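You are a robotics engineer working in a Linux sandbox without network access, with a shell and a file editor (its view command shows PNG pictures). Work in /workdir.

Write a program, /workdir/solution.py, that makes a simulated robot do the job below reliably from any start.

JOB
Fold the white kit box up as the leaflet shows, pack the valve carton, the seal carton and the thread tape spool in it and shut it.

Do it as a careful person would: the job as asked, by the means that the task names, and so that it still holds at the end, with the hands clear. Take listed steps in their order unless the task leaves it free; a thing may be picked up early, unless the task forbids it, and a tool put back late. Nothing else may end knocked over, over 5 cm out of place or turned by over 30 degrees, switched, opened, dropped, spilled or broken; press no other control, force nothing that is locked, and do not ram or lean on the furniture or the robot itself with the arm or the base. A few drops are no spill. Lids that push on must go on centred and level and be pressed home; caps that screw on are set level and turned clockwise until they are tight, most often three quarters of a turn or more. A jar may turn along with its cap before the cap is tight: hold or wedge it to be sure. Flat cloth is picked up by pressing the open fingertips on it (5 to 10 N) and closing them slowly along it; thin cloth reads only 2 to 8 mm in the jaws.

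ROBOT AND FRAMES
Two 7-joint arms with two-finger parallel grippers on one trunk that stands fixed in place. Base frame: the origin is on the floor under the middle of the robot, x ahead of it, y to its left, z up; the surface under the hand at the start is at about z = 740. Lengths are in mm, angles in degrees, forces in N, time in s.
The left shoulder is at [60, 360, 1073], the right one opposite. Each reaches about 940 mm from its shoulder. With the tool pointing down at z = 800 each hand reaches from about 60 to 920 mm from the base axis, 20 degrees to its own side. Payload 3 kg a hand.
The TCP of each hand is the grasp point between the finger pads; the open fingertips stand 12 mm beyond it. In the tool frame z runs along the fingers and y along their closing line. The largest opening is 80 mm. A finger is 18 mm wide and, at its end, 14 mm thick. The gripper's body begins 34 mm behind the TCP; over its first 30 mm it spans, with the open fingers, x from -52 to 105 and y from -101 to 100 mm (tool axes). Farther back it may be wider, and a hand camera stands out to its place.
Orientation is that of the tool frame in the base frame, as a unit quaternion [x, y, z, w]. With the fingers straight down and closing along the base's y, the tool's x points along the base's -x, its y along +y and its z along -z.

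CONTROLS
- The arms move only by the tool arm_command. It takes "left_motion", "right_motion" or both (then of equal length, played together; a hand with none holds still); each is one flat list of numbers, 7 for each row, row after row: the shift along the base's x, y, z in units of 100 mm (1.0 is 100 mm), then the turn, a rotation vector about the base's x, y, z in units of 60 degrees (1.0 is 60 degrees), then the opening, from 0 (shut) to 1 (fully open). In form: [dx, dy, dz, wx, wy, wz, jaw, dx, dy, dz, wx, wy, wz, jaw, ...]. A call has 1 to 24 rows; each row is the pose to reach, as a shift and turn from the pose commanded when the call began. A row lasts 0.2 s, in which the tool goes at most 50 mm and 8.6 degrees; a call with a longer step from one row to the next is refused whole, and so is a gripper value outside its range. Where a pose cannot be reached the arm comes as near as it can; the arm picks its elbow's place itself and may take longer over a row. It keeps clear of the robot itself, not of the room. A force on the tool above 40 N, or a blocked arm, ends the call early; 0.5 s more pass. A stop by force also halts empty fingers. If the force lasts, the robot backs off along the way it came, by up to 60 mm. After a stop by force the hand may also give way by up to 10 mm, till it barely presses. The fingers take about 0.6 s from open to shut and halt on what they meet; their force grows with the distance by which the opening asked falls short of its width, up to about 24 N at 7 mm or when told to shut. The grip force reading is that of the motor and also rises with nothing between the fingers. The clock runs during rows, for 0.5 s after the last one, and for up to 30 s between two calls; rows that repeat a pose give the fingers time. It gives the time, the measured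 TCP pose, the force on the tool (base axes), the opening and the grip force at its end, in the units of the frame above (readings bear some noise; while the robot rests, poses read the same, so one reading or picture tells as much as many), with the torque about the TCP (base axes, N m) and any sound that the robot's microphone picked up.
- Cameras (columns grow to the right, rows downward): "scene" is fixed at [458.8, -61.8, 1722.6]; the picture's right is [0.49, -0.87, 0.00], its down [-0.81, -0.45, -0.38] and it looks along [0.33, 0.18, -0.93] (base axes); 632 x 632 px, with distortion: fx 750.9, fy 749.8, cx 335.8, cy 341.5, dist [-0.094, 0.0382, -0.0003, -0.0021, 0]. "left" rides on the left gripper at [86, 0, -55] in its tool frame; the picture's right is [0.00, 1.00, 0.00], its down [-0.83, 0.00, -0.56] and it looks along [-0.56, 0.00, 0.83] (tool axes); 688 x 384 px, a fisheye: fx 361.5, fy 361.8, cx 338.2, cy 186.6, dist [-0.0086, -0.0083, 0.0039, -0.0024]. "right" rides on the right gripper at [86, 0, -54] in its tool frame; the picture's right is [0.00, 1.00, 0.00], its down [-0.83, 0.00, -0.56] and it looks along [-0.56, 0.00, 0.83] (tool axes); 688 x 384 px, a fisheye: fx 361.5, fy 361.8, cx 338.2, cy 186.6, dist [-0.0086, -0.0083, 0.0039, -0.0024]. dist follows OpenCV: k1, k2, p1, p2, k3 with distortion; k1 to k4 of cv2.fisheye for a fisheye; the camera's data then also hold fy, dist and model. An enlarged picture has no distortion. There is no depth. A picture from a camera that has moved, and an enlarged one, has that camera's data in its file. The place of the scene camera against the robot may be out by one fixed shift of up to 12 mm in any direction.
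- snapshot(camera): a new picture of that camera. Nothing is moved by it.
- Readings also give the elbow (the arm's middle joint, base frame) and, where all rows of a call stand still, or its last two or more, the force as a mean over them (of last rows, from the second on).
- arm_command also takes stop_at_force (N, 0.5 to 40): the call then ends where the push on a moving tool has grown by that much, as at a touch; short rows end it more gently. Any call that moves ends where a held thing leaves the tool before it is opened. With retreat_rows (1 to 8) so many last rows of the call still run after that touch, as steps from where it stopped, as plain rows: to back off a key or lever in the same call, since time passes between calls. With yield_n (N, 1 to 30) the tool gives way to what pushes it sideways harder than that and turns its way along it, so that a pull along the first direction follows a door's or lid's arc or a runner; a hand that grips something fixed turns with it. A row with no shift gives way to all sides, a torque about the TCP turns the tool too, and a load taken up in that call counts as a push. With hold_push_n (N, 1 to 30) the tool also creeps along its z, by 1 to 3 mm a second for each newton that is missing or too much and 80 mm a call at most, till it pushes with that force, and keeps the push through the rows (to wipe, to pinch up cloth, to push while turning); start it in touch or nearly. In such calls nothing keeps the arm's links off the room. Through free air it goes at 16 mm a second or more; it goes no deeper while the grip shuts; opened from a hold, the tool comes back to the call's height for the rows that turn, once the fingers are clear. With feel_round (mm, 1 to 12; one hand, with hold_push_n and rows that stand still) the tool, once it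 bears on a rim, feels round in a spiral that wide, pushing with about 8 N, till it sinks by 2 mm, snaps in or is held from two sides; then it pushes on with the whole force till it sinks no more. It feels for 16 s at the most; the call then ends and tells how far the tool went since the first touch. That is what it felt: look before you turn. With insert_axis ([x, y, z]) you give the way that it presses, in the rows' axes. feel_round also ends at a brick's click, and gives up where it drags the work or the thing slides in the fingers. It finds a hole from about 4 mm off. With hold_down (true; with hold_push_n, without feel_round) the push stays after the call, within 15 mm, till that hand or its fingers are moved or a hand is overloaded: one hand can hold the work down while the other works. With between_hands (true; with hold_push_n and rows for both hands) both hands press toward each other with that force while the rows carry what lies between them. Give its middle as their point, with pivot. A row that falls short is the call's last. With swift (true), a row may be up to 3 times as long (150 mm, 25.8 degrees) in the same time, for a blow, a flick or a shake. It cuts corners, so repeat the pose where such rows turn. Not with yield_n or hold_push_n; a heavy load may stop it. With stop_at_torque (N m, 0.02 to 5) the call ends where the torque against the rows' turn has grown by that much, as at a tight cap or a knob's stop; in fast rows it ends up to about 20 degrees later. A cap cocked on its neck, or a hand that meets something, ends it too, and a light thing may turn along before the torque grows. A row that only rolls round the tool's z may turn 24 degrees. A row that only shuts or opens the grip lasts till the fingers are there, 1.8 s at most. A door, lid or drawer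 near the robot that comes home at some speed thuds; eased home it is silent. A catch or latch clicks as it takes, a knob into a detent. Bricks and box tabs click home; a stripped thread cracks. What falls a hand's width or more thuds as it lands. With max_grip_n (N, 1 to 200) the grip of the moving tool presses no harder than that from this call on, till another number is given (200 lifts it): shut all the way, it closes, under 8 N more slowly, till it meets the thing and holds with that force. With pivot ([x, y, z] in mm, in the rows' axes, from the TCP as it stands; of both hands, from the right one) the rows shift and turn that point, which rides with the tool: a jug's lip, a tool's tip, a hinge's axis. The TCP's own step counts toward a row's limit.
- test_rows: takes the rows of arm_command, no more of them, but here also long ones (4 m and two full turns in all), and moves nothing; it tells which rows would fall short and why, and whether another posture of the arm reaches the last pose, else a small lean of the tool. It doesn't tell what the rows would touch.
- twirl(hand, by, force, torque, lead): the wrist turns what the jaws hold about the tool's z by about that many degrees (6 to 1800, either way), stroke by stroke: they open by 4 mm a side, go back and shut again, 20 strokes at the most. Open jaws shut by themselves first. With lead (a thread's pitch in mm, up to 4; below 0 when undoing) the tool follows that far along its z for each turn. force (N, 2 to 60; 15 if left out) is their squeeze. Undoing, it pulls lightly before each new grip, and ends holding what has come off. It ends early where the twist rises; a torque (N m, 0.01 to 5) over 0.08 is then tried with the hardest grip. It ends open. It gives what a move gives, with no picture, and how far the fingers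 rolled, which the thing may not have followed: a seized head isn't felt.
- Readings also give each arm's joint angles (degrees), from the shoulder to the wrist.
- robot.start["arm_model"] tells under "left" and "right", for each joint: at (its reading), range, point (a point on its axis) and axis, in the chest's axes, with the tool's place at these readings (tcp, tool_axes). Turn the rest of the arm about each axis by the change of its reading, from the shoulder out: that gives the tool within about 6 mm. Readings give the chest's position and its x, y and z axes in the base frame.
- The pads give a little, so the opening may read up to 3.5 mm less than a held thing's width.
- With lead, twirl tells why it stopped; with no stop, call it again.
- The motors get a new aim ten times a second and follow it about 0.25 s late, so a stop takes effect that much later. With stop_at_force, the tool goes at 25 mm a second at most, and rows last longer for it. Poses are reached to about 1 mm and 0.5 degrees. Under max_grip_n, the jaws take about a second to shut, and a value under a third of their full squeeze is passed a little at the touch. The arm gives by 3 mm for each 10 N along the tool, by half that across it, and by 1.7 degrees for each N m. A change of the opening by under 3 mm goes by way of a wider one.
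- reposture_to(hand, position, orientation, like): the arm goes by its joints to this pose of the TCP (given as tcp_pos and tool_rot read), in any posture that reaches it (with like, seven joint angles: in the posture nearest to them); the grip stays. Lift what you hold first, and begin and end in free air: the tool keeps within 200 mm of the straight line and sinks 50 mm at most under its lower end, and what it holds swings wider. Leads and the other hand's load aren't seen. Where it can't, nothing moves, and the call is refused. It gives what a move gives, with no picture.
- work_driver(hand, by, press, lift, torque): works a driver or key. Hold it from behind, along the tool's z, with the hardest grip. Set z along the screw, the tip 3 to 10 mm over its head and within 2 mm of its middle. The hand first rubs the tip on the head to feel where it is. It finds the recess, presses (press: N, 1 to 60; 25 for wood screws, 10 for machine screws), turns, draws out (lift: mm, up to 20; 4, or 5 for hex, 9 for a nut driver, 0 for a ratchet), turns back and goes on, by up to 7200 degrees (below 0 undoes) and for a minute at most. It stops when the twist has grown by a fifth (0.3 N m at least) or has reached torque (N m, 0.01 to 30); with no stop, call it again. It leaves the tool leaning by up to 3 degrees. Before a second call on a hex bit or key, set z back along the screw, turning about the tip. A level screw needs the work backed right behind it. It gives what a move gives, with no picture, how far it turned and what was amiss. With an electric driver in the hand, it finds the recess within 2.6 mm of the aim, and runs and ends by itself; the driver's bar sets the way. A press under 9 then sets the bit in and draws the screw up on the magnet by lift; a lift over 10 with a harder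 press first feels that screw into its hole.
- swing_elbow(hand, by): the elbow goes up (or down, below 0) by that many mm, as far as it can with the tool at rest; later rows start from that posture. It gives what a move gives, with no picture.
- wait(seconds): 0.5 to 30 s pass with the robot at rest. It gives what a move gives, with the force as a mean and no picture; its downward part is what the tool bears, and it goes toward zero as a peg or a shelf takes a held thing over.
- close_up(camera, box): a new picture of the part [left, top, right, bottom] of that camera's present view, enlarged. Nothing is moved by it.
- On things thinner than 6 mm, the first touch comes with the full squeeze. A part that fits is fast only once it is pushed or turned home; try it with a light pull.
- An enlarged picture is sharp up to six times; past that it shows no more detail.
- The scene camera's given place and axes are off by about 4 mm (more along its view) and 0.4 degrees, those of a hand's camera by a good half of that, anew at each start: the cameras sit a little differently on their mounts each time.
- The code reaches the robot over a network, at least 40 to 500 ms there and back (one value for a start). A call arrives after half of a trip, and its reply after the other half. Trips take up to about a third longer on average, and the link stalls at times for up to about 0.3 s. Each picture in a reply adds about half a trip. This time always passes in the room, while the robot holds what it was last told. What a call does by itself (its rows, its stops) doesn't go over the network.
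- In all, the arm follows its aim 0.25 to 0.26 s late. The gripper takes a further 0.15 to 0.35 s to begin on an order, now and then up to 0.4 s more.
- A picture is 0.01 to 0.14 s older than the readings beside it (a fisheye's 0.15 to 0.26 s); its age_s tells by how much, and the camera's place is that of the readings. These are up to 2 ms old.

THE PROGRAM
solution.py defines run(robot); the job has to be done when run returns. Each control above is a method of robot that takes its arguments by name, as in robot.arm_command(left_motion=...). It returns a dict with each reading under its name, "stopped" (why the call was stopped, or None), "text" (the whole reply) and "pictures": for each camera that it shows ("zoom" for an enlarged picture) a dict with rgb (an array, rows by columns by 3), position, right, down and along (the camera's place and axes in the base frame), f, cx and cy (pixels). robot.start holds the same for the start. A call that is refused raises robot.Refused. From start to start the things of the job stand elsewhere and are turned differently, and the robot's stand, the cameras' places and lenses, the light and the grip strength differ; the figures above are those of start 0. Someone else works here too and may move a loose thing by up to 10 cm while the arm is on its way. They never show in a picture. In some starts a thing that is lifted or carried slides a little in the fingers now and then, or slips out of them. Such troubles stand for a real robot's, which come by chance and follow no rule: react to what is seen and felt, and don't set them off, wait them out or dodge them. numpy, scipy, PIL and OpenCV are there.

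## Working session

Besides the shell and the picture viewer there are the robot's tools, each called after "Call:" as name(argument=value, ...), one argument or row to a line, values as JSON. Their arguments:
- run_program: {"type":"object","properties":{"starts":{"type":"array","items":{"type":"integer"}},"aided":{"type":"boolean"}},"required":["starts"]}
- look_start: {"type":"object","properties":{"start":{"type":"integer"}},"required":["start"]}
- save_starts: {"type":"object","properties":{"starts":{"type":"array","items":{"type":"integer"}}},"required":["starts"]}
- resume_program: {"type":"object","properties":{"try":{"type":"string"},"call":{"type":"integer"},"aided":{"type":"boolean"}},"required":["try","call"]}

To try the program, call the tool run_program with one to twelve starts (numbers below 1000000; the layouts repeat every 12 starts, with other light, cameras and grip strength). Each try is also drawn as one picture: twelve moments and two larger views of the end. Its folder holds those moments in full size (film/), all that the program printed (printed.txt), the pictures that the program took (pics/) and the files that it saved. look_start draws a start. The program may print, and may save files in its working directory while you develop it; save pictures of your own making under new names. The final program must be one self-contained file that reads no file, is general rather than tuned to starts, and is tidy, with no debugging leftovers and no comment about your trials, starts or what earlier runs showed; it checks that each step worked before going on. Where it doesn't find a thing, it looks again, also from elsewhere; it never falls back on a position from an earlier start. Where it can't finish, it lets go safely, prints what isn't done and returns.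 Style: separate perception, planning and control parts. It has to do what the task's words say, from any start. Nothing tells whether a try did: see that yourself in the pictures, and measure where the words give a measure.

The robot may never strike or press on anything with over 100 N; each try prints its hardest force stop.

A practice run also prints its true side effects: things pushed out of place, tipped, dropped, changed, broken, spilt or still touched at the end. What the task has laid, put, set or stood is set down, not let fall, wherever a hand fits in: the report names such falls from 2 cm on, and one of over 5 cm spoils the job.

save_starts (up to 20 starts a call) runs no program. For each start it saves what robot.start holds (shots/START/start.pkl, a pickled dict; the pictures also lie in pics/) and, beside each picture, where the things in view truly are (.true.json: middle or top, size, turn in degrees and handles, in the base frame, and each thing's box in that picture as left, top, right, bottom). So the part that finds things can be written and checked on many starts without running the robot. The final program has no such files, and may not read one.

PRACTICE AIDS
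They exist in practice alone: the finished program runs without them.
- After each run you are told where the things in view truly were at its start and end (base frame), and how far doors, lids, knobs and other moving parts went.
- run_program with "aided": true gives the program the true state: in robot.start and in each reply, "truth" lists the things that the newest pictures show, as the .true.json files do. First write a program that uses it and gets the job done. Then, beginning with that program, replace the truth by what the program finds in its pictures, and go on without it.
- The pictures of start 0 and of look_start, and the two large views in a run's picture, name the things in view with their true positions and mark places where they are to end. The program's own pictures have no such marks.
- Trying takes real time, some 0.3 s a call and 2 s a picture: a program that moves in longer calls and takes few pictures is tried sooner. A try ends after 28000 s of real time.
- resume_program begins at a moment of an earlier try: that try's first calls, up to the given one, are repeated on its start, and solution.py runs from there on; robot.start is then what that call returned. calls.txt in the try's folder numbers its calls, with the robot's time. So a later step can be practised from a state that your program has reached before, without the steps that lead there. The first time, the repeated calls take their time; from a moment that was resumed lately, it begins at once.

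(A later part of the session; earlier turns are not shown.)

```bash
cd /workdir && wc -l src/*.py dev/hook.py && cat src/1_geometry.py src/3_planning.py
```

```text
  211 src/1_geometry.py
  431 src/2_perception.py
  326 src/3_planning.py
  172 src/4_control.py
  430 src/5_job.py
  106 dev/hook.py
 1676 total
"""Fold the kit box as its leaflet shows, pack three things in it and shut it.

Parts: geometry and the model of the box; perception (the hand cameras); planning (poses and
paths, without any motion); control (the arms); the job (the steps, each checked by a look).
Lengths are in mm, angles in degrees and forces in N.
"""
from collections import namedtuple

import cv2
import numpy as np
from scipy.optimize import least_squares
from scipy.spatial import KDTree
from scipy.spatial.transform import Rotation

# ------------------------------------------------------------------------------------------------
# Geometry
# ------------------------------------------------------------------------------------------------

X, Y, Z = np.eye(3)
TABLE_Z = 740.0
HANDS = ("left", "right")
SHOULDER = {"left": np.array([60.0, 360.0]), "right": np.array([60.0, -360.0])}
DOWN = np.diag([-1.0, 1.0, -1.0])  # fingers down, camera toward the robot
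OPEN = 80.0
TIP = 12.0  # from the TCP to the fingertips
FINGER_HALF_WIDTH = 9.0
FINGER_THICK = 14.0


def unit(v):
    v = np.asarray(v, float)
    return v / np.maximum(np.linalg.norm(v, axis=-1, keepdims=True), 1e-12)


def cos_sin(angle):
    return np.cos(np.radians(angle)), np.sin(np.radians(angle))


def rot(axis, angle):
    return Rotation.from_rotvec(unit(axis) * np.radians(angle)).as_matrix()


def turn_between(a, b):
    """The rotation vector that takes orientation a to orientation b."""
    return np.degrees(Rotation.from_matrix(b @ a.T).as_rotvec())


def wrap(angle, period=360.0, middle=0.0):
    return (angle - middle + period / 2) % period - period / 2 + middle


def steps(start, end, size):
    """Values from just after start up to end, at most size apart."""
    count = int(np.ceil(np.max(np.abs(np.subtract(end, start))) / size))
    return np.linspace(start, end, max(count, 1) + 1)[1:]


def tool_axes(fingers, camera):
    """The orientation with the fingers pointing one way and the camera standing out another."""
    z = unit(fingers)
    x = unit(camera - z * np.dot(camera, z))
    return np.column_stack([x, np.cross(z, x), z])


def upright(camera, lean=(0, 0)):
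    """Fingers down, with the top of the tool leaning toward x and y by the given angles."""
    lean = np.array([*lean, 0.0])
    return rot(np.cross(Z, lean), np.linalg.norm(lean)) @ tool_axes(-Z, camera)


class Pose:
    """Place, orientation and opening of a hand."""

    def __init__(self, position, axes, gap):
        self.position = np.asarray(position, float)
        self.axes = np.asarray(axes, float)
        self.gap = float(gap)

    def moved(self, shift=(0, 0, 0), gap=None):
        return Pose(self.position + shift, self.axes, self.gap if gap is None else gap)

    def toward(self, other, share):
        turn = turn_between(self.axes, other.axes)
        return Pose(self.position + (other.position - self.position) * share,
                    rot(turn, np.linalg.norm(turn) * share) @ self.axes,
                    self.gap + (other.gap - self.gap) * share)

    def distance(self, other):
        return np.linalg.norm(other.position - self.position)

    def turn(self, other):
        return np.linalg.norm(turn_between(self.axes, other.axes))


class Frame:
    """A place and a heading on the table top."""

    def __init__(self, centre, yaw):
        self.centre = np.array([centre[0], centre[1], TABLE_Z])
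        self.yaw = float(yaw)
        self.axes = rot(Z, yaw)

    def world(self, points):
        return self.centre + np.asarray(points, float) @ self.axes.T

    def local(self, points):
        return (np.asarray(points, float) - self.centre) @ self.axes

    def distance(self, other):
        return np.linalg.norm(other.centre - self.centre)

    def toward(self, other, share):
        return Frame(self.centre + (other.centre - self.centre) * share,
                     self.yaw + wrap(other.yaw - self.yaw) * share)

    def pose(self, point, axes, gap, at=(0, 0, 0)):
        """The hand pose that puts the tool point `at` on a point; all given in this frame."""
        axes = self.axes @ axes
        return Pose(self.world(point) - axes @ np.asarray(at, float), axes, gap)


# ------------------------------------------------------------------------------------------------
# The box and the things that go in it
#
# The box's frame lies in the middle of its base, with x toward the far side and y toward the lid.
# ------------------------------------------------------------------------------------------------

CARD = 3.0
BASE_X, BASE_Y = 86.5, 91.5  # from the middle of the base to its creases
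SIDE_HEIGHT = 53.5
RIM = 56.0  # the height of the folded tray
LID_CREASE, FLAP_CREASE, WING_CREASE = 144.6, 317.6, 82.0
SIDE_NAME = {1: "far", -1: "near"}

Panel = namedtuple("Panel", "parent hinge outward outline")


def blank_panels():
    """The panels of the flat blank, each after the one that it hangs on."""
    def symmetric(*half):
        return [*half, *[(-x, y) for x, y in reversed(half)]]

    panels = {
        "base": Panel(None, None, None, symmetric((BASE_X, -BASE_Y), (BASE_X, BASE_Y))),
        "front wall": Panel("base", (0, -BASE_Y), (0, -1), symmetric((88, -144.7), (88, -BASE_Y))),
        "wall top": Panel("front wall", (0, -144.7), (0, -1), symmetric((84, -151.4), (84, -144.7))),
        "inner wall": Panel("wall top", (0, -151.4), (0, -1), symmetric((81, -202.7), (84, -151.4))),
        "back wall": Panel("base", (0, BASE_Y), (0, 1),
                           symmetric((BASE_X, BASE_Y), (BASE_X, LID_CREASE))),
        "lid": Panel("back wall", (0, LID_CREASE), (0, 1),
                     symmetric((WING_CREASE, LID_CREASE), (WING_CREASE, FLAP_CREASE))),
        "flap": Panel("lid", (0, FLAP_CREASE), (0, 1),
                      symmetric((77.5, FLAP_CREASE), (66.5, 363.5))),
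    }
    side = [(BASE_X, -88.2), (140, -88.2), (140, 88.2), (BASE_X, 88.2)]
    ear = [(90, 88.2), (138, 88.2), (138, 128.5), (128, 148.5), (90, 148.5)]
    wing = [(82, 150.5), (100, 159), (116, 178), (127.5, 202), (127.5, 294), (82, 312)]
    for sx, name in SIDE_NAME.items():
        panels[f"{name} side"] = Panel("base", (sx * BASE_X, 0), (sx, 0),
                                       [(sx * x, y) for x, y in side])
        panels[f"{name} wing"] = Panel("lid", (sx * WING_CREASE, 230.6), (sx, 0),
                                       [(sx * x, y) for x, y in wing])
        for sy, end in ((-1, "front"), (1, "back")):
            panels[f"{name} {end} ear"] = Panel(f"{name} side", (sx * 113.5, sy * 88.2), (0, sy),
                                                [(sx * x, sy * y) for x, y in ear])
    return panels


PANELS = blank_panels()
FOLDS = [name for name, panel in PANELS.items() if panel.parent]


def panel_motions(angles):
    """The turn and shift that take each panel from the flat blank to its folded place."""
    motions = {"base": (np.eye(3), np.zeros(3))}
    for name in FOLDS:
        parent, hinge, (ox, oy), _ = PANELS[name]
        hinge = np.array([*hinge, CARD / 2])
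        fold = cv2.Rodrigues(np.radians(angles.get(name, 0.0)) * np.array([oy, -ox, 0.0]))[0]
        turn, shift = motions[parent]
        motions[name] = turn @ fold, shift + turn @ (hinge - fold @ hinge)
    return motions


def folded_point(name, angles, point):
    turn, shift = panel_motions(angles)[name]
    return np.asarray(point, float) @ turn.T + shift


class Box(Frame):
    """Where the box lies and how far each panel is folded (0 is flat, 90 is as in the leaflet)."""

    def __init__(self, centre, yaw, angles=None):
        super().__init__(centre, yaw)
        self.angles = {**dict.fromkeys(FOLDS, 0.0), **(angles or {})}

    def folded(self, angles):
        return Box(self.centre, self.yaw, {**self.angles, **angles})

    def placed(self, frame):
        return Box(frame.centre, frame.yaw, self.angles)

    def holds(self, place):
        return np.abs(self.local(place.centre)).max() < BASE_X - 10


Item = namedtuple("Item", "name colour length width height round slot")
ITEMS = (Item("valve carton", "red", 115, 44, 21, False, (0, 47)),
         Item("seal carton", "green", 70, 48, 20, False, (-33, -27)),
         Item("thread tape spool", "blue", 53, 53, 18, True, (40, -26)))


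# ------------------------------------------------------------------------------------------------
# Planning
# ------------------------------------------------------------------------------------------------

TRAY = {"near side": 90, "far side": 90}
WORK_Y = 160.0  # where both arms reach all of the box
EDGE_TO_MIDDLE = 44.0  # the near side and the corner of the front wall overhang the table by this


def wrist_turn(hand, axes):
    """The tool's turn about the vertical, counted within the range of that wrist."""
    turn = np.degrees(np.arctan2(-axes[0, 1] - axes[1, 0], axes[1, 1] - axes[0, 0]))
    return wrap(turn, middle=-56 if hand == "left" else 65)


def route(hand, start, goal, height):
    """Up to a height above the table and across to over the goal, turning as the wrist allows."""
    up, over = (pose.moved(Z * max(0.0, TABLE_Z + height - pose.position[2]))
                for pose in (start, goal))
    middle = up.toward(over, 0.5)
    first, last = wrist_turn(hand, start.axes), wrist_turn(hand, goal.axes)
    if abs(first - last) > 120:
        middle.axes = rot(Z, (first + last) / 2) @ DOWN
    return [up, middle, over]


def viewpoints(frame, back, height, turn=0):
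    """Poses from which both hand cameras see what lies at a frame, one from either end."""
    return {hand: Pose(frame.centre + [-back, y, height], rot(Z, turn) @ DOWN, OPEN)
            for hand, y in zip(HANDS, (190, -170))}


ITEM_VIEWPOINTS = [Pose([x, y, TABLE_Z + 290], rot(Z, turn) @ DOWN, OPEN)
                   for x, y, turn in ((610, -150, 0), (740, -120, 0), (700, -100, 180))]


def aside(hand):
    """A pose that leaves the box to the other arm."""
    return Pose([480, 530 if hand == "left" else -260, TABLE_Z + 265], DOWN, OPEN)


def work_place(edge):
    """Where the blank is folded, given the table's near edge (a frame with x across it)."""
    along = (WORK_Y - edge.centre[1]) / edge.axes[1, 1]
    return Frame(edge.world([EDGE_TO_MIDDLE, along, 0]), edge.yaw)


class Press:
    """The lowest corner of the fingertips over a point of a frame."""

    def __init__(self, point, lean, gap, camera=-X):
        self.point, self.gap = np.array(point, float), gap
        self.axes = upright(camera, lean)
        corners = [(sx * FINGER_HALF_WIDTH, sy * (gap / 2 + FINGER_THICK), TIP)
                   for sx in (-1, 1) for sy in (-1, 1)]
        self.corner = min(corners, key=lambda corner: self.axes[2] @ corner)

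    def pose(self, frame, above=0.0):
        return frame.pose(self.point + Z * above, self.axes, self.gap, self.corner)


DRAG = {"left": Press((0, 200, CARD), (-8, 8), 0), "right": Press((-20, -120, CARD), (-8, -8), 0)}
LEVER = Press((-125, -70, CARD), (-12, -12), 0)
HOLD_BASE = Press((30, 42, CARD), (12, -5), 76)


def hold_far_side(box, gap, above=0.0):
    """Jaws astride the back end of the upright far side, the hand leaning toward the lid."""
    return box.pose([BASE_X, 80, 36 + above], upright(Y, (0, 30)), gap, (0, 0, TIP))


def hold_front_wall(box, x=-40):
    """A fingertip on top of the finished front wall, the hand leaning away from the tray."""
    return box.pose([x, -88, RIM], upright(-Y, (-8, -30)), 0,
                    (FINGER_HALF_WIDTH, FINGER_THICK, TIP))


class Prise:
    """Open jaws astride a side's crease: the outer finger's pad hooks under the side and the
    inner fingertip stands on the base, so that tilting the hand starts the fold."""

    GAP = 48

    def __init__(self, box, sx):
        self.box, self.outward, self.camera = box, sx * X, sx * Y
        self.crease = np.array([sx * BASE_X, 20.0 if sx > 0 else -10.0, 0.0])

    def axes(self, lean):
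        return rot(np.cross(Z, self.outward), lean) @ upright(self.camera, -6 * self.camera[:2])

    def hook(self, out, height, lean, gap=GAP):
        """The pose by the upper corner of the outer finger's pad."""
        return self.box.pose(self.crease + self.outward * out + Z * height, self.axes(lean), gap,
                             (FINGER_HALF_WIDTH, gap / 2, -6))

    def heel(self, out, height, lean):
        """The pose by the outer corner of the inner fingertip."""
        point = self.crease + self.outward * out + Z * height - 2 * FINGER_HALF_WIDTH * self.camera
        return self.box.pose(point, self.axes(lean), self.GAP,
                             (-FINGER_HALF_WIDTH, -self.GAP / 2 - FINGER_THICK, TIP))

    def tilt(self):
        return [self.heel(-24, 4, 0)] + [self.heel(-24, 1, lean) for lean in (-6, -12, -18, -24)]

    def leave(self):
        return ([self.heel(-24, 2, lean) for lean in (-18, -12, -6)]
                + [self.heel(-24, 7, 5), self.heel(-14, 12, 8), self.heel(-10, 70, 8)])


SIDES_OVER = 162.0  # from here the sides spring back to upright


def push_side(box, sx, angle, off=0.0, above=0.0):
    """Shut fingers against the outside of a side that stands at this angle."""
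    lean = np.interp(angle, [90, 150], [15, 22])
    up_finger = np.interp(angle, [20, 50, 95, 110], [10, 13, 13, 0])
    out = SIDE_HEIGHT - np.interp(angle, [95, 110, 150], [0, 13, 11])
    name = f"{SIDE_NAME[sx]} side"
    point = folded_point(name, {name: angle}, [sx * (BASE_X + out), 0, 0]) + [sx * off, 0, above]
    return box.pose(point, upright(rot(Z, 15) @ X * sx, (sx * lean, sx * 8)), 0,
                    (-FINGER_HALF_WIDTH, -FINGER_THICK, TIP - up_finger))


class Pinch(namedtuple("Pinch", "panel tip fingers camera gap overfold dwell rest")):
    """How a panel is gripped (given on the flat blank), how far and how long it is folded over,
    and the angle that it then springs back to."""

    def pose(self, box, angle, gap, back=0.0):
        turn, shift = panel_motions({**box.angles, **TRAY, self.panel: angle})[self.panel]
        fingers = unit([*self.fingers, 0])
        point = turn @ ([*self.tip, CARD / 2] - fingers * back) + shift
        return box.pose(point, turn @ tool_axes(fingers, np.array([*self.camera, 0.0])), gap,
                        (0, 0, TIP))

    def arc(self, box, start, end):
        return [self.pose(box, angle, 0) for angle in steps(start, end, 7)]


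def ear_pinch(sx, end):
    sy, camera = (-1, (0, -1)) if end == "front" else (1, (0, sx))
    return Pinch(f"{SIDE_NAME[sx]} {end} ear", (sx * 124, sy * 131), (-sx, 0), camera,
                 56, 148, 4, 85)


def wing_pinch(sx):
    return Pinch(f"{SIDE_NAME[sx]} wing", (sx * 112, 284), (-sx * 0.43, -0.9), (-1, 0),
                 70, 100, 0, 52)


FLAP_PINCH = Pinch("flap", (20, 349), (-0.3, -1), (-1, 0), 70, 118, 8, 68)


def lift_front(box, x, angle, out, tilt=-20, gap=OPEN):
    """A finger's pad under the end of the front strip (front wall, wall top and inner wall)."""
    point = folded_point("front wall", {"front wall": angle}, [x, -BASE_Y - out, 0])
    return box.pose(point, rot(Y, -10) @ rot(X, -tilt) @ DOWN, gap, (0, -gap / 2, -6))


class RollOver:
    """Raise the front strip with the back of a finger, push it over the ears and draw its end
    down the inside, which leaves the doubled wall between the jaws."""

    def __init__(self, box):
        self.box = box

    def pose(self, y, z, tilt, up_finger=0.0, gap=60.0, sideways=18.0, back=FINGER_THICK):
        return self.box.pose([-8, y, z], rot(Y, -sideways) @ rot(X, -tilt) @ DOWN, gap,
                             (0, gap / 2 + back, TIP - up_finger))

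    def behind(self, angle):
        c, s = cos_sin(angle)
        return self.pose(-BASE_Y - 111 * c - CARD / 2, CARD / 2 + 111 * s, -20, TIP,
                         gap=np.interp(angle, [35, 75], [0, 60]))

    def on_top(self, angle, out, tilt):
        c, s = cos_sin(angle)
        return self.pose(-BASE_Y + out * s - CARD / 2 * c, 54.7 + out * c + CARD / 2 * s, tilt)

    def inside(self, angle):
        c, s = cos_sin(angle)
        y = -84.5 + 44 * s - CARD / 2 * c
        return self.pose(y, max(14, 55.5 + 44 * c + CARD / 2 * s), 0, gap=y + BASE_Y + CARD / 2,
                         sideways=np.interp(angle, [100, 125], [18, 0]), back=0)

    def over(self):
        return [self.on_top(*stage) for stage in ((20, 46, -20), (35, 46, -20), (50, 46, -20),
                                                  (65, 46, -15), (80, 46, -12), (88, 52, -8),
                                                  (93, 65, 0))]

    def down(self, start=100):
        return [self.inside(angle) for angle in range(start, 161, 5)]

    def gather(self):
        """For a strip that is creased already: the outer finger raises the wall, then the inner
        fingertip comes down on the strip's end."""
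        def outer_tip(angle, out, tilt, gap):
            point = folded_point("front wall", {"front wall": angle}, [-8, -BASE_Y - out, 0])
            return self.box.pose(point, rot(X, tilt) @ DOWN, gap, (0, -gap / 2, TIP))

        start = self.box.angles["front wall"]
        clear = outer_tip(start, 46, 35, OPEN).moved(self.box.axes @ [0, -15, 0])
        return ([clear] + [outer_tip(angle, 46, 35, OPEN) for angle in (start, *steps(start, 91, 8))]
                + [outer_tip(91, *stage) for stage in ((45, 35, 56), (43, 20, 54), (40, 8, 53),
                                                       (34, 0, 49))])

    def squeeze(self, width, tilt, gap=0.0, height=14.0):
        return self.box.pose([-8, -BASE_Y - CARD / 2 + width / 2, height], rot(X, tilt) @ DOWN,
                             gap, (0, 0, TIP))

    def shut(self):
        return [self.squeeze(22, -3, 20), self.squeeze(19, -5, 10)] + [self.squeeze(18, -5)] * 3

    def rock(self):
        """Rocking the squeezed wall works its tabs along the base into their slots."""
        return [self.squeeze(*stage)
                for stage in ((17, -1), (15, 3), (13, 7), (12, 11), (11, 5), (10, 0))]


def tip_tray(frame, angle, gap, back=0.0):
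    """Jaws astride the front wall, the tray tipped up by this angle about its back crease."""
    turn, crease = rot(X, -angle), np.array([0, BASE_Y, CARD / 2])
    return frame.pose(crease + turn @ ([0, -88, 17 + back] - crease), turn @ DOWN, gap, (0, 0, TIP))


GRIP_REACH = 822.0  # from the shoulder, with the hand leaning a little
GRIP_HEIGHT = 8.5  # of the fingertips above the underside of a thing
CARRY_HEIGHT = 78.0  # of the fingertips, with the thing clear of the rim
LOWEST_IN_TRAY = 12.0  # of the fingertips, with the gripper's body clear of the rim


def grip_item(item, place, height, gap):
    """The right hand astride a thing's width, its fingertips at this height."""
    inward = SHOULDER["right"] - place.centre[:2]
    lean = unit(inward) * np.interp(np.linalg.norm(inward), [GRIP_REACH - 40, GRIP_REACH], [0, 10])
    camera = rot(Z, wrap(place.yaw, 180, 50)) @ -X
    return Frame(place.centre, 0).pose([0, 0, height], upright(camera, lean), gap, (0, 0, TIP))


def fetch_item(item, place):
    """For a thing out of the grip's reach: a press on its top and the place to draw it to."""
    inward = SHOULDER["right"] - place.centre[:2]
    beyond = np.linalg.norm(inward) - GRIP_REACH
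    if beyond <= 0:
        return None
    heading = np.degrees(np.arctan2(-inward[1], -inward[0]))
    start = Frame(place.centre, heading)
    axes, edge = upright(-X, (-40, 0)), (FINGER_HALF_WIDTH, 0, TIP)
    return start.pose([-6, 0, item.height], axes, 0, edge), -start.axes[:, 0] * (beyond + 8)


def free_slot(item, box, packed):
    """Where in the tray a thing and the fingers beside it have room, as near its own slot as may
    be. The others are normally in theirs, but one that slipped from the fingers can lie anywhere."""
    def rectangle(thing, place):
        half = np.array([(1, 1, 0), (1, -1, 0), (-1, -1, 0), (-1, 1, 0)]) / 2
        return box.local(place.world(half * [thing.length, thing.width, 0]))[:, :2]

    inside = 82
    floor = np.pad(np.ones((2 * inside - 1,) * 2, np.uint8), 1)
    for seen in packed:
        cv2.fillPoly(floor, [np.int32(rectangle(seen.item, seen.place) + inside)], 0)
    y, x = np.mgrid[-inside:inside + 1, -inside:inside + 1]
    taken = (((abs(x) <= item.length / 2) & (abs(y) <= item.width / 2))
             | ((abs(x) <= FINGER_HALF_WIDTH) & (abs(y) <= item.width / 2 + FINGER_THICK - 6)))
    room = cv2.erode(cv2.distanceTransform(floor, cv2.DIST_L2, 3), np.uint8(taken))
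    best = np.argmax(np.minimum(room, 4) - np.hypot(x - item.slot[0], y - item.slot[1]) / 50)
    return Frame(box.world([x.flat[best], y.flat[best], 0]), box.yaw)


def lid_angles(slope):
    """Back wall and lid for a lid that rises by this angle, with the back wall up first."""
    return {"back wall": min(90, 180 - slope), "lid": max(0, 90 - slope)}


def push_wing(frame, sx, angles, wing, off=0.0):
    """Shut fingers against the outside of a wing, near its front end."""
    name = f"{SIDE_NAME[sx]} wing"
    out = np.interp(wing, [50, 85], [46, 30])
    point = folded_point(name, {**angles, name: wing},
                         [sx * (WING_CREASE + out), LID_CREASE + 135, 0])
    touch = (-FINGER_HALF_WIDTH, -sx * np.interp(wing, [50, 90], [10, FINGER_THICK]),
             TIP - np.interp(wing, [50, 80], [6, 0]))
    axes = rot(X, -20 * sx) @ upright(X * sx, (24 if sx > 0 else -30, 0))
    return frame.pose(point + X * sx * off, axes, 0, touch)


WINGS_IN = 100.0
LID_SWING = ((118, 0), (90, -10), (68, -20), (68, -35), (66, -50), (58, -55), (50, -60), (42, -63),
             (34, -65), (26, -66))


def swing_lid(box, sx):
    """The path that carries the lid over by its wings. It runs ahead of the lid's own arc, so
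    that the tray is dragged and its friction keeps the back wall upright."""
    start = push_wing(box, sx, box.angles, WINGS_IN)
    crest = push_wing(box, sx, lid_angles(LID_SWING[0][0]), WINGS_IN).position[2]
    slope = 180 - box.angles["back wall"] - box.angles["lid"]
    stages = [(slope, 0)] + [stage for stage in LID_SWING if stage[0] < slope]
    path = [start]
    for first, last in zip(stages, stages[1:]):
        for slope, ahead in steps(first, last, 4):
            pose = push_wing(box, sx, lid_angles(slope), WINGS_IN)
            path.append(pose.moved(box.axes @ [0, ahead, min(0, crest - pose.position[2])]))
    return path


def tuck_flap(box, slope, flap, off=0.0):
    """One fingertip on the lid and the other on the flap, astride the crease between them."""
    angles = {**lid_angles(slope), "flap": flap}
    on_lid = folded_point("lid", angles, [0, FLAP_CREASE - 26, -off])
    on_flap = folded_point("flap", angles, [0, FLAP_CREASE + 22, -off])
    closing = unit(on_lid - on_flap)
    return box.pose((on_lid + on_flap) / 2, np.column_stack([-X, closing, np.cross(-X, closing)]),
                    np.linalg.norm(on_lid - on_flap), (0, 0, TIP))


def press_lid(box, height):
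    return box.pose([0, -66, height], upright(-Y, (0, -8)), 50, (FINGER_HALF_WIDTH, 0, TIP))


def against_wall(box, outward, off=0.0, height=22.0):
    """Both open fingers against the outside of the wall that faces this way."""
    point = outward * (np.abs(outward) @ [BASE_X, BASE_Y, 0] + CARD / 2 + off) + Z * height
    return box.pose(point, upright(outward, 12 * outward[:2]), 70, (-FINGER_HALF_WIDTH, 0, TIP))
```

```bash
cd /workdir && cat src/4_control.py
```

```text
# ------------------------------------------------------------------------------------------------
# Control
# ------------------------------------------------------------------------------------------------

class Setback(Exception):
    """A move did not go as planned; the step is to be looked at and tried again."""


class Arms:
    """Runs paths of poses on one or both arms."""

    ROWS_PER_CALL = 24
    GIVE = 0.45  # mm for each newton that a fingertip presses
    PLAY = 1.5  # within which a slow move reaches its aim
    ELBOW_UP = [0, 0, 0, 130, 0, 50, 0]

    def __init__(self, robot):
        self.robot = robot
        self.reading = robot.start
        self.aim = {hand: self.pose(hand) for hand in HANDS}
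        self.clicks = 0

    def pose(self, hand):
        return Pose(self.reading[f"{hand}_tcp_pos"],
                    Rotation.from_quat(self.reading[f"{hand}_tool_rot"]).as_matrix(),
                    np.clip(self.reading[f"{hand}_finger_gap"], 0, OPEN))

    def force(self, hand):
        return np.array(self.reading[f"{hand}_ft_force"])

    def take(self, reading):
        self.reading = reading
        self.clicks += str(reading.get("heard")).count("click")

    def wait(self, seconds):
        if seconds:
            self.take(self.robot.wait(seconds=seconds))

    def rows(self, paths, step, turn):
        """Cut the paths, played side by side, into rows of at most this step and turn."""
        paths = {hand: path if isinstance(path, list) else [path] for hand, path in paths.items()}
        rows = {hand: [self.aim[hand]] for hand in paths}
        for i in range(max(map(len, paths.values()))):
            legs = {hand: (rows[hand][-1], path[min(i, len(path) - 1)])
                    for hand, path in paths.items()}
            count = int(np.ceil(max(max(a.distance(b) / step, a.turn(b) / turn, 0.5)
                                    for a, b in legs.values())))
            for hand, (a, b) in legs.items():
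                rows[hand] += [a.toward(b, (k + 1) / count) for k in range(count)]
        return {hand: poses[1:] for hand, poses in rows.items()}

    def command(self, rows, options):
        """One call of the robot; it tells why that was stopped, if it was."""
        motions = {}
        for hand, poses in rows.items():
            aim = self.aim[hand]
            motions[f"{hand}_motion"] = [
                float(value) for pose in poses
                for value in (*(pose.position - aim.position) / 100,
                              *turn_between(aim.axes, pose.axes) / 60,
                              np.clip(pose.gap / OPEN, 0, 1))]
        self.take(self.robot.arm_command(**motions, **options))
        self.aim.update({hand: poses[-1] for hand, poses in rows.items()})
        stopped = self.reading["stopped"]
        worst_miss = 0.0
        for hand in HANDS:
            reached = self.pose(hand).moved(gap=self.aim[hand].gap)
            short = any(key.startswith(f"{hand} hand out of reach") for key in self.reading)
            if short and not stopped:
                miss = reached.distance(self.aim[hand]) + reached.turn(self.aim[hand])
                worst_miss = max(worst_miss, miss)
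            if short or (stopped and (hand in rows or f"({hand} hand" in stopped)):
                self.aim[hand] = reached
        if worst_miss > 12:
            raise Setback("a pose is out of reach")
        return stopped

    def move(self, step=40, turn=8, guard=None, grip=None, carrying=False, **paths):
        """Follow the paths. With a guard, stop at a touch of that force and return False."""
        options = {key: value for key, value in (("stop_at_force", guard), ("max_grip_n", grip))
                   if value}
        rows = self.rows(paths, step, turn)
        done, total = 0, len(next(iter(rows.values())))
        while done < total:
            chunk = {hand: poses[done:done + self.ROWS_PER_CALL] for hand, poses in rows.items()}
            stopped = self.command(chunk, options)
            if not stopped:
                done += self.ROWS_PER_CALL
            elif "left the tool" in stopped:
                if carrying:
                    raise Setback(stopped)
                reached = min(done + int(stopped.split()[3]), total - 1)
                rest = {hand: poses[reached:] for hand, poses in rows.items()}
                return self.move(step, turn, guard, grip, **rest)
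            elif guard:
                return False
            else:
                raise Setback(stopped)
        return True

    def creep(self, step=5, guard=7, **paths):
        """Follow the paths slowly through what should be free air. Moves count from the aim, so
        a miss at the end of so slow a one shows that the aim has drifted, and corrects it."""
        if not self.move(step=step, guard=guard, **paths):
            raise Setback("something is in the way")
        for hand in paths:
            miss = self.pose(hand).position - self.aim[hand].position
            if np.linalg.norm(miss) > self.PLAY and np.linalg.norm(self.force(hand)) < 2.5:
                self.aim[hand] = self.aim[hand].moved(miss - unit(miss) * self.PLAY)

    def hover(self, height, **goals):
        self.move(**{hand: route(hand, self.aim[hand], goal, height)
                     for hand, goal in goals.items()})

    def travel(self, height=100, slow=70, **goals):
        """Go over everything to the goals, feeling the way down the last stretch."""
        self.hover(height, **goals)
        self.move(step=25, **{
            hand: goal.moved(Z * min(slow, self.aim[hand].position[2] - goal.position[2]))
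            for hand, goal in goals.items()})
        self.creep(**goals)

    def press(self, force, **touches):
        """From just above these touching poses, press down with a force."""
        self.move(step=4, **{hand: pose.moved(-Z * force * self.GIVE)
                             for hand, pose in touches.items()})
        for _ in range(4):
            lack = {hand: force - self.force(hand)[2] for hand in touches}
            if max(map(abs, lack.values())) < 1.5:
                return
            self.move(**{hand: self.aim[hand].moved(-Z * np.clip(0.9 * self.GIVE * newtons, -4, 3))
                         for hand, newtons in lack.items()})
        if min(self.force(hand)[2] for hand in touches) < force / 3:
            raise Setback("there is nothing under the fingers")

    def jaws(self, hand, gap, grip=None):
        """Set the opening, give the fingers time, and tell the opening that they reached."""
        self.move(grip=grip, **{hand: [self.aim[hand].moved(gap=gap)] * 4})
        return self.pose(hand).gap

    def rise(self, by, *hands):
        self.move(step=12, **{hand: self.aim[hand].moved(Z * by) for hand in hands})

    def raise_elbows(self):
        """Undo a drift of the elbows to the side. The hands have to be in free air."""
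        for hand in HANDS:
            joints = self.reading[f"{hand}_joint angles"]
            if abs(joints[2]) > 30:
                aim = self.aim[hand]
                try:
                    self.take(self.robot.reposture_to(
                        hand=hand, position=aim.position.tolist(), like=self.ELBOW_UP,
                        orientation=Rotation.from_matrix(aim.axes).as_quat().tolist()))
                except self.robot.Refused:
                    continue
                if self.reading["stopped"]:
                    self.aim[hand] = self.pose(hand).moved(gap=aim.gap)

    def let_go(self):
        """Open jaws that hold something and draw low hands back along their fingers."""
        for hand in HANDS:
            try:
                held = self.pose(hand).gap
                if held > self.aim[hand].gap + 1.2:
                    self.jaws(hand, min(OPEN, held + (20 if held < 30 else 6)), grip=200)
                aim = self.aim[hand]
                if aim.position[2] < TABLE_Z + 200:
                    self.move(step=6, guard=15, **{hand: aim.moved(Z * 25 - aim.axes[:, 2] * 30)})
            except Setback:
                continue
```

```bash
cd /workdir && cat src/5_job.py
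```

```text
# ------------------------------------------------------------------------------------------------
# The job
# ------------------------------------------------------------------------------------------------

Step = namedtuple("Step", "name done act tries", defaults=(3,))


class Unfinished(Exception):
    """The job cannot go on."""


class Job:
    """The steps of the leaflet, the packing and the shutting. Each action notes what it expects
    of the box; the look that follows it measures the box, and that decides whether it is done."""

    def __init__(self, robot):
        self.arms = Arms(robot)
        self.eyes = Eyes(robot)
        self.box = self.last_seen = None
        self.edge = None
        self.touched = set()
        self.packed = {}

    def steps(self):
        def folded(least, *names):
            return lambda: all(self.box.angles[name] >= least for name in names)

        def pinching(fold, pinch, least):
            return Step(f"fold the {pinch.panel} in", folded(least, pinch.panel),
                        lambda: fold(pinch))

        def packing(item):
            return Step(f"pack the {item.name}", lambda: item in self.packed,
                        lambda: self.pack(item), 6)

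        return [
            Step("bring the blank to the table's edge", self.at_work_place, self.drag_blank, 6),
            Step("start the far side", folded(15, "far side"), self.start_far_side),
            Step("start the near side", folded(15, "near side"), self.start_near_side),
            Step("stand the sides up", folded(85, "far side", "near side"), self.stand_sides),
            *[pinching(self.fold_front_ear, ear_pinch(sx, "front"), 72) for sx in SIDE_NAME],
            Step("raise the front wall", folded(22, "front wall"), self.raise_front),
            Step("roll the front wall over and lock it", self.front_locked, self.lock_front),
            Step("press the tabs home", lambda: self.arms.clicks >= 2, self.seat_tabs),
            *[pinching(self.fold_back_ear, ear_pinch(sx, "back"), 72) for sx in SIDE_NAME],
            Step("raise the back wall", folded(22, "back wall"), self.raise_back),
            *[pinching(self.fold_lid_part, wing_pinch(sx), 38) for sx in SIDE_NAME],
            pinching(self.fold_lid_part, FLAP_PINCH, 52),
            *[packing(item) for item in ITEMS],
            Step("bring the lid over with its wings inside", self.wings_inside, self.swing_lid),
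            Step("tuck the flap in and press the lid home", self.lid_home, self.shut_lid),
            Step("push the box back from the table's edge", self.on_table, self.push_back),
        ]

    def run(self):
        todo = self.steps()
        try:
            self.survey()
            while todo:
                self.complete(todo[0])
                todo.pop(0)
        except (Unfinished, Setback, self.arms.robot.Refused) as trouble:
            self.arms.let_go()
            print(f"Stopped: {trouble}. Not done: {'; '.join(step.name for step in todo)}.")

    def complete(self, step):
        for _ in range(step.tries):
            if step.done():
                return
            try:
                step.act()
            except Setback as setback:
                print(f"Setback in the step '{step.name}': {setback}")
                self.arms.let_go()
            self.look()
        if not step.done():
            raise Unfinished(f"the step '{step.name}' did not work")

    # Looking

    def views(self, poses):
        try:
            self.arms.hover(265, **poses)
        except Setback:
            for hand, pose in poses.items():
                self.arms.hover(265, **{hand: pose})
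        self.arms.raise_elbows()
        self.arms.wait(0.5)
        return [self.eyes.view(hand, self.arms.pose(hand)) for hand in HANDS]

    def survey(self):
        """Find the table's edge and the blank, looking from this side and from beyond them."""
        for x, y in ((640, 110), (600, 200), (660, 20)):
            near = self.views(viewpoints(Frame((x, y), 0), back=0, height=330))
            far = self.views(viewpoints(Frame((x, y), 0), back=-80, height=290, turn=180))
            edge = find_table_edge(far)
            self.box = self.last_seen = edge and find_blank(near + far, edge, self.eyes.mounts)
            if self.box:
                self.edge = find_table_edge(far) or edge
                return
        raise Unfinished("the flat blank is not to be seen")

    def look(self):
        """Measure the box and see what is in it. The slope of the far side and the wing behind
        the lid show only from beyond the box; more views follow while it is not made out."""
        views = []
        for back, height, turn in ((55, 265, 0), (-55, 265, 180), (20, 340, 0)):
            views += self.views(viewpoints(self.box, back, height, turn))
            if self.touched & {"far side", "lid"} and len(views) == 2:
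                continue
            if box := track_box(views, self.edge, (self.box, self.last_seen), self.touched):
                break
        else:
            raise Unfinished("the box is not to be made out")
        self.box, self.last_seen, self.touched = box, box, set()
        if self.front_locked() and box.angles["back wall"] < 70:
            self.packed = {item: seen for item in ITEMS
                           if (seen := sight_packed(item, views[:2], self.edge, box))}

    def expect(self, angles):
        self.box = self.box.folded(angles)
        self.touched |= set(angles)

    # What counts as done

    def at_work_place(self):
        goal = work_place(self.edge)
        across, along, _ = goal.local(self.box.centre)
        return abs(across) < 3 and abs(along) < 12 and abs(wrap(self.box.yaw - goal.yaw)) < 1.5

    def front_locked(self):
        angles = self.box.angles
        return angles["front wall"] > 82 and angles["wall top"] + angles["inner wall"] > 165

    def wings_inside(self):
        angles = self.box.angles
        return (angles["back wall"] > 80 and angles["lid"] > 48
                and min(angles["near wing"], angles["far wing"]) > 78)

    def lid_home(self):
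        angles = self.box.angles
        return angles["back wall"] > 85 and angles["back wall"] + angles["lid"] > 178

    def on_table(self):
        return self.edge.local(self.box.centre)[0] > BASE_X + 5

    # Folding

    def hold(self, hand, touch, force, height=100):
        self.arms.travel(height, **{hand: touch.moved(Z * 10)})
        self.arms.press(force, **{hand: touch})

    def stand_aside(self, hand):
        self.arms.hover(265, **{hand: aside(hand)})

    def hold_tray(self):
        self.arms.travel(slow=45, left=hold_far_side(self.box, 50))
        if not 1 < self.arms.jaws("left", 0) < 8:
            raise Setback("the far side is not between the fingers")

    def release_tray(self):
        self.arms.jaws("left", 40)
        self.arms.rise(40, "left")

    def drag_blank(self):
        arms, box, goal = self.arms, self.box, work_place(self.edge)
        arms.travel(slow=30, **{hand: DRAG[hand].pose(box, 9) for hand in HANDS})
        arms.press(6, **{hand: DRAG[hand].pose(box) for hand in HANDS})
        depth = {hand: arms.aim[hand].position - DRAG[hand].pose(box).position for hand in HANDS}
        self.box = box.placed(goal)
        arms.move(step=7, **{hand: [DRAG[hand].pose(box.toward(goal, share)).moved(depth[hand])
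                                    for share in (0.25, 0.5, 0.75, 1)] for hand in HANDS})
        arms.rise(30, *HANDS)

    def prise(self, hand, prise):
        self.arms.move(step=4, turn=3, **{hand: prise.tilt()})
        self.arms.move(step=15, turn=6, **{hand: prise.leave()})

    def start_far_side(self):
        """Pressing on the overhang lifts the far side off the table, so a finger gets under it."""
        arms, box, prise = self.arms, self.box, Prise(self.box, 1)
        self.expect({"far side": 26})
        arms.travel(slow=30, left=prise.hook(60, 60, 12, OPEN), right=LEVER.pose(box, 12))
        arms.move(step=4, right=LEVER.pose(box, -14))
        under = SIDE_HEIGHT - 11
        arms.move(step=8, left=[prise.hook(60, 25, 12, OPEN), prise.hook(under, 25, 12, OPEN),
                                prise.hook(under, 28, 18)])
        arms.move(right=[LEVER.pose(box, above) for above in (-8, -3, 17, 77)])
        self.prise("left", prise)

    def start_near_side(self):
        arms, prise = self.arms, Prise(self.box, -1)
        self.stand_aside("left")
        self.expect({"near side": 26})
        arms.travel(slow=40, right=prise.hook(64, -5, 34))
        under = SIDE_HEIGHT - 8
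        arms.move(step=6, right=[prise.hook(under, -5, 34), prise.hook(under, 1, 28)])
        self.prise("right", prise)

    def stand_sides(self):
        """Both sides are folded far over, against each other, so that they spring back upright."""
        arms, box = self.arms, self.box

        def both(angles, **offsets):
            return {hand: [push_side(box, sx, angle, **offsets) for angle in angles]
                    for hand, sx in zip(HANDS, SIDE_NAME)}

        start = min(box.angles["far side"], box.angles["near side"]) - 4
        self.expect({"far side": 90, "near side": 90,
                     **{name: box.angles[name] for name in PANELS if name.endswith("ear")}})
        arms.travel(**{hand: path[0] for hand, path in both([start], off=12).items()})
        arms.move(step=5, **both([start, *steps(start, 145, 5), *steps(145, SIDES_OVER, 1.5)]))
        arms.wait(8)
        arms.move(**both(steps(SIDES_OVER, 70, 8)))
        arms.move(**both([70], off=10, above=50))

    def fold_by_pinch(self, hand, pinch, start, back):
        """Grip a panel that stands at about the angle start, coming from `back` behind it."""
        arms, box = self.arms, self.box
        self.expect({pinch.panel: pinch.rest})
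        arms.travel(260, **{hand: pinch.pose(box, start, pinch.gap, back)}, slow=30)
        arms.creep(**{hand: pinch.pose(box, start, pinch.gap)})
        if not 1 < arms.jaws(hand, 0) < 8:
            raise Setback(f"the {pinch.panel} is not between the fingers")
        arms.move(**{hand: pinch.arc(box, start, pinch.overfold)})
        arms.wait(pinch.dwell)
        arms.move(**{hand: pinch.arc(box, pinch.overfold, pinch.rest)})
        free = pinch.gap - 31
        arms.jaws(hand, free)
        arms.move(step=20, **{hand: pinch.pose(box, pinch.rest, free, 45)})

    def fold_front_ear(self, pinch):
        self.hold_tray()
        angle = self.box.angles[pinch.panel]
        self.fold_by_pinch("right", pinch, max(angle, angle / 2), 20)
        self.release_tray()

    def fold_back_ear(self, pinch):
        self.hold("right", hold_front_wall(self.box), 6)
        angle = self.box.angles[pinch.panel]
        self.fold_by_pinch("left", pinch, max(angle, angle / 2), 20)
        self.arms.rise(20, "right")

    def fold_lid_part(self, pinch):
        self.hold("right", hold_front_wall(self.box), 6)
        self.fold_by_pinch("left", pinch, self.box.angles[pinch.panel], 38)
        self.arms.rise(20, "right")

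    def raise_front(self):
        """The front strip is hooked where it overhangs the table and creased at its foot."""
        arms, box = self.arms, self.box
        arms.travel(left=HOLD_BASE.pose(box, 10), right=lift_front(box, -78, -2, 128, -23))
        arms.press(7.5, left=HOLD_BASE.pose(box))
        self.expect({"front wall": 30})
        arms.move(step=5, right=[lift_front(box, -78, -2, 106, -23),
                                 lift_front(box, -78, 5, 106, -23), lift_front(box, -78, 16, 106)])
        arms.move(step=8, right=[lift_front(box, -40, 17, 106)] + [
            lift_front(box, -15, angle, np.interp(angle, [18, 60], [106, 101]),
                       gap=np.interp(angle, [18, 60], [OPEN, 40]))
            for angle in (18, 30, 45, 60, 66)])
        free = lift_front(box, -15, 40, 135, gap=50)
        arms.move(step=15, right=[lift_front(box, -15, angle, 103, gap=50) for angle in (60, 45)]
                  + [free, free.moved(box.axes @ [0, -50, 30])])
        arms.rise(70, "left")

    def lock_front(self):
        arms, box, roll = self.arms, self.box, RollOver(self.box)
        start, curl = box.angles["front wall"], box.angles["wall top"] + box.angles["inner wall"]
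        self.hold_tray()
        self.expect({"front wall": 90, "wall top": 81, "inner wall": 98, **TRAY})
        self.box = self.box.folded({"near front ear": 90, "far front ear": 90})
        try:
            if curl < 35:
                arms.travel(right=roll.behind(start).moved(box.axes @ [0, -25, 0]))
                arms.move(step=8, right=[roll.behind(a) for a in (start, *steps(start, 90, 15))])
                arms.move(step=4, right=roll.over())
                arms.move(step=6, turn=6, right=roll.down())
            elif curl < 140:
                path = roll.gather()
                arms.travel(150, right=path[0])
                arms.creep(guard=15, right=path + roll.down(125))
            else:
                arms.travel(right=roll.inside(135))
                arms.move(step=6, right=roll.down(140))
            for _ in range(3):
                arms.move(right=roll.shut())
                arms.move(turn=1.5, right=roll.rock())
                if arms.pose("right").gap < 11:
                    break
        finally:
            arms.jaws("right", OPEN)
            arms.rise(75, "right")
        self.release_tray()

    def seat_tabs(self):
        """A press on the wall's top sends the tabs home that did not click by themselves."""
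        self.stand_aside("left")
        for x in (-40, 40):
            if self.arms.clicks < 2:
                self.hold("right", hold_front_wall(self.box, x), 8)
                self.arms.rise(20, "right")

    def raise_back(self):
        """The tray is tipped up on its back wall and set down again, which lifts the lid."""
        arms, box, goal = self.arms, self.box, work_place(self.edge)
        self.stand_aside("right")
        arms.travel(left=tip_tray(box, 0, 36))
        if not 6 < arms.jaws("left", 0) < 14:
            raise Setback("the front wall is not between the fingers")
        self.expect({"back wall": 33})
        arms.move(left=[tip_tray(box, angle, 0) for angle in steps(0, 90, 7)])
        arms.wait(8)
        arms.move(left=[tip_tray(box, angle, 0) for angle in steps(90, 0, 7)])
        self.box = self.box.placed(goal)
        arms.move(step=10, turn=3, left=tip_tray(goal, 0, 0))
        arms.jaws("left", 36)
        arms.move(left=[tip_tray(goal, 0, 36, 70), goal.pose([0, 50, 265], DOWN, 36)])

    # Packing

    def sight(self, item):
        """What the right hand's camera shows of a thing, from where it is."""
        self.arms.wait(0.5)
        return sight_item(item, self.eyes.view("right", self.arms.pose("right")), self.edge,
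                          lambda place: self.edge.local(place.centre)[0] > 0)

    def find(self, item):
        sightings = []
        for pose in ITEM_VIEWPOINTS:
            self.arms.hover(265, right=pose)
            if seen := self.sight(item):
                if seen.misfit < 12:
                    return seen
                sightings.append(seen)
        if not sightings:
            raise Setback(f"the {item.name} is not to be seen")
        return min(sightings, key=lambda seen: seen.misfit)

    def reach_over(self, item):
        """Bring the open jaws over a thing, until it is seen to lie still below them."""
        arms, seen = self.arms, None
        for _ in range(8):
            lying, place, _ = seen or self.find(item)
            if fetch := fetch_item(lying, place):
                touch, pull = fetch
                self.hold("right", touch, 4)
                arms.move(step=5, right=arms.aim["right"].moved(pull))
                arms.move(step=10, right=arms.aim["right"].moved(Z * 40 + unit(pull) * 10))
                seen = None
                continue
            arms.travel(110, right=grip_item(lying, place, lying.height + 40, lying.width + 16))
            seen = self.sight(item)
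            if seen and seen.place.distance(place) + abs(wrap(seen.place.yaw - place.yaw, 180)) < 5:
                return seen
        raise Setback(f"the {item.name} does not lie still within reach")

    def pack(self, item):
        arms = self.arms
        self.stand_aside("left")
        item, place, _ = self.reach_over(item)
        arms.creep(right=[grip_item(item, place, height, item.width + 16)
                          for height in (item.height + 15, GRIP_HEIGHT)])
        if abs(arms.jaws("right", 0, grip=16) - item.width) > 5:
            raise Setback(f"the {item.name} is not between the fingers")
        slot = free_slot(item, self.box, self.packed.values())
        arms.move(step=15, carrying=True, right=grip_item(item, place, 45, 0))
        arms.move(step=25, carrying=True,
                  right=route("right", arms.aim["right"], grip_item(item, slot, CARRY_HEIGHT, 0),
                              CARRY_HEIGHT + TIP))
        arms.wait(0.5)
        pose = arms.pose("right")
        if abs(pose.gap - item.width) > 5:
            raise Setback(f"the {item.name} has slipped from the fingers")
        offset = held_offset(item, self.eyes.view("right", pose), pose, CARRY_HEIGHT - GRIP_HEIGHT)
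        arms.move(step=5, guard=4, carrying=True,
                  right=[grip_item(item, slot, height, 0).moved(-offset)
                         for height in (CARRY_HEIGHT, LOWEST_IN_TRAY)])
        arms.jaws("right", item.width + 6, grip=200)
        arms.rise(75, "right")

    # Shutting

    def swing_lid(self):
        arms, box = self.arms, self.box
        sides = dict(zip(HANDS, SIDE_NAME))
        start = min(box.angles["far wing"], box.angles["near wing"]) - 4
        arms.travel(215, **{hand: push_wing(box, sx, box.angles, start, 12)
                            for hand, sx in sides.items()})
        arms.move(step=4, **{hand: [push_wing(box, sx, box.angles, wing)
                                    for wing in (start, *steps(start, WINGS_IN, 5))]
                             for hand, sx in sides.items()})
        self.box = box.placed(Frame(box.world([0, -72, 0]), box.yaw))
        self.expect({"back wall": 90, "lid": 61, "near wing": 88, "far wing": 88})
        self.box = self.box.folded({"near back ear": 90, "far back ear": 90})
        arms.move(step=10, **{hand: swing_lid(box, sx) for hand, sx in sides.items()})
        arms.move(step=3, **{hand: arms.aim[hand].moved(box.axes[:, 0] * sx * 10)
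                             for hand, sx in sides.items()})
        arms.move(step=20, **{hand: arms.aim[hand].moved(box.axes @ [0, 30, 70]) for hand in HANDS})

    def shut_lid(self):
        arms, box = self.arms, self.box
        slope, flap = 180 - box.angles["back wall"] - box.angles["lid"], box.angles["flap"]
        arms.travel(190, left=against_wall(box, Y, 10))
        arms.move(step=3, left=against_wall(box, Y))
        self.expect({"back wall": 90, "lid": 90, "flap": 90})
        if slope > 12:
            arms.travel(190, slow=40, right=tuck_flap(box, slope, flap, 8))
            stages = [(slope, flap), (min(slope, 23), 111), (16, 111), (12, 107)]
            path = [tuck_flap(box, *stage) for first, last in zip(stages, stages[1:])
                    for stage in steps(first, last, 3)]
            arms.move(step=3, right=[tuck_flap(box, slope, flap)] + path)
            free = tuck_flap(box, 12, 95, 3)
            arms.move(step=6, right=[free, free.moved(Z * 35)])
        arms.travel(125, right=press_lid(box, 100))
        arms.move(step=4, guard=9, right=press_lid(box, RIM - 4))
        arms.move(step=10, right=press_lid(box, 100), left=against_wall(box, Y, 10, 70))

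    def push_back(self):
        arms, box = self.arms, self.box
        way = BASE_X + 25 - self.edge.local(box.centre)[0]
        self.stand_aside("left")
        arms.travel(right=against_wall(box, -X, 12))
        self.box = box.placed(Frame(box.world([way, 0, 0]), box.yaw))
        arms.creep(guard=6, right=against_wall(box, -X, -way))
        arms.move(step=12, right=[against_wall(box, -X, 15 - way, height) for height in (22, 80)])


def run(robot):
    Job(robot).run()
```

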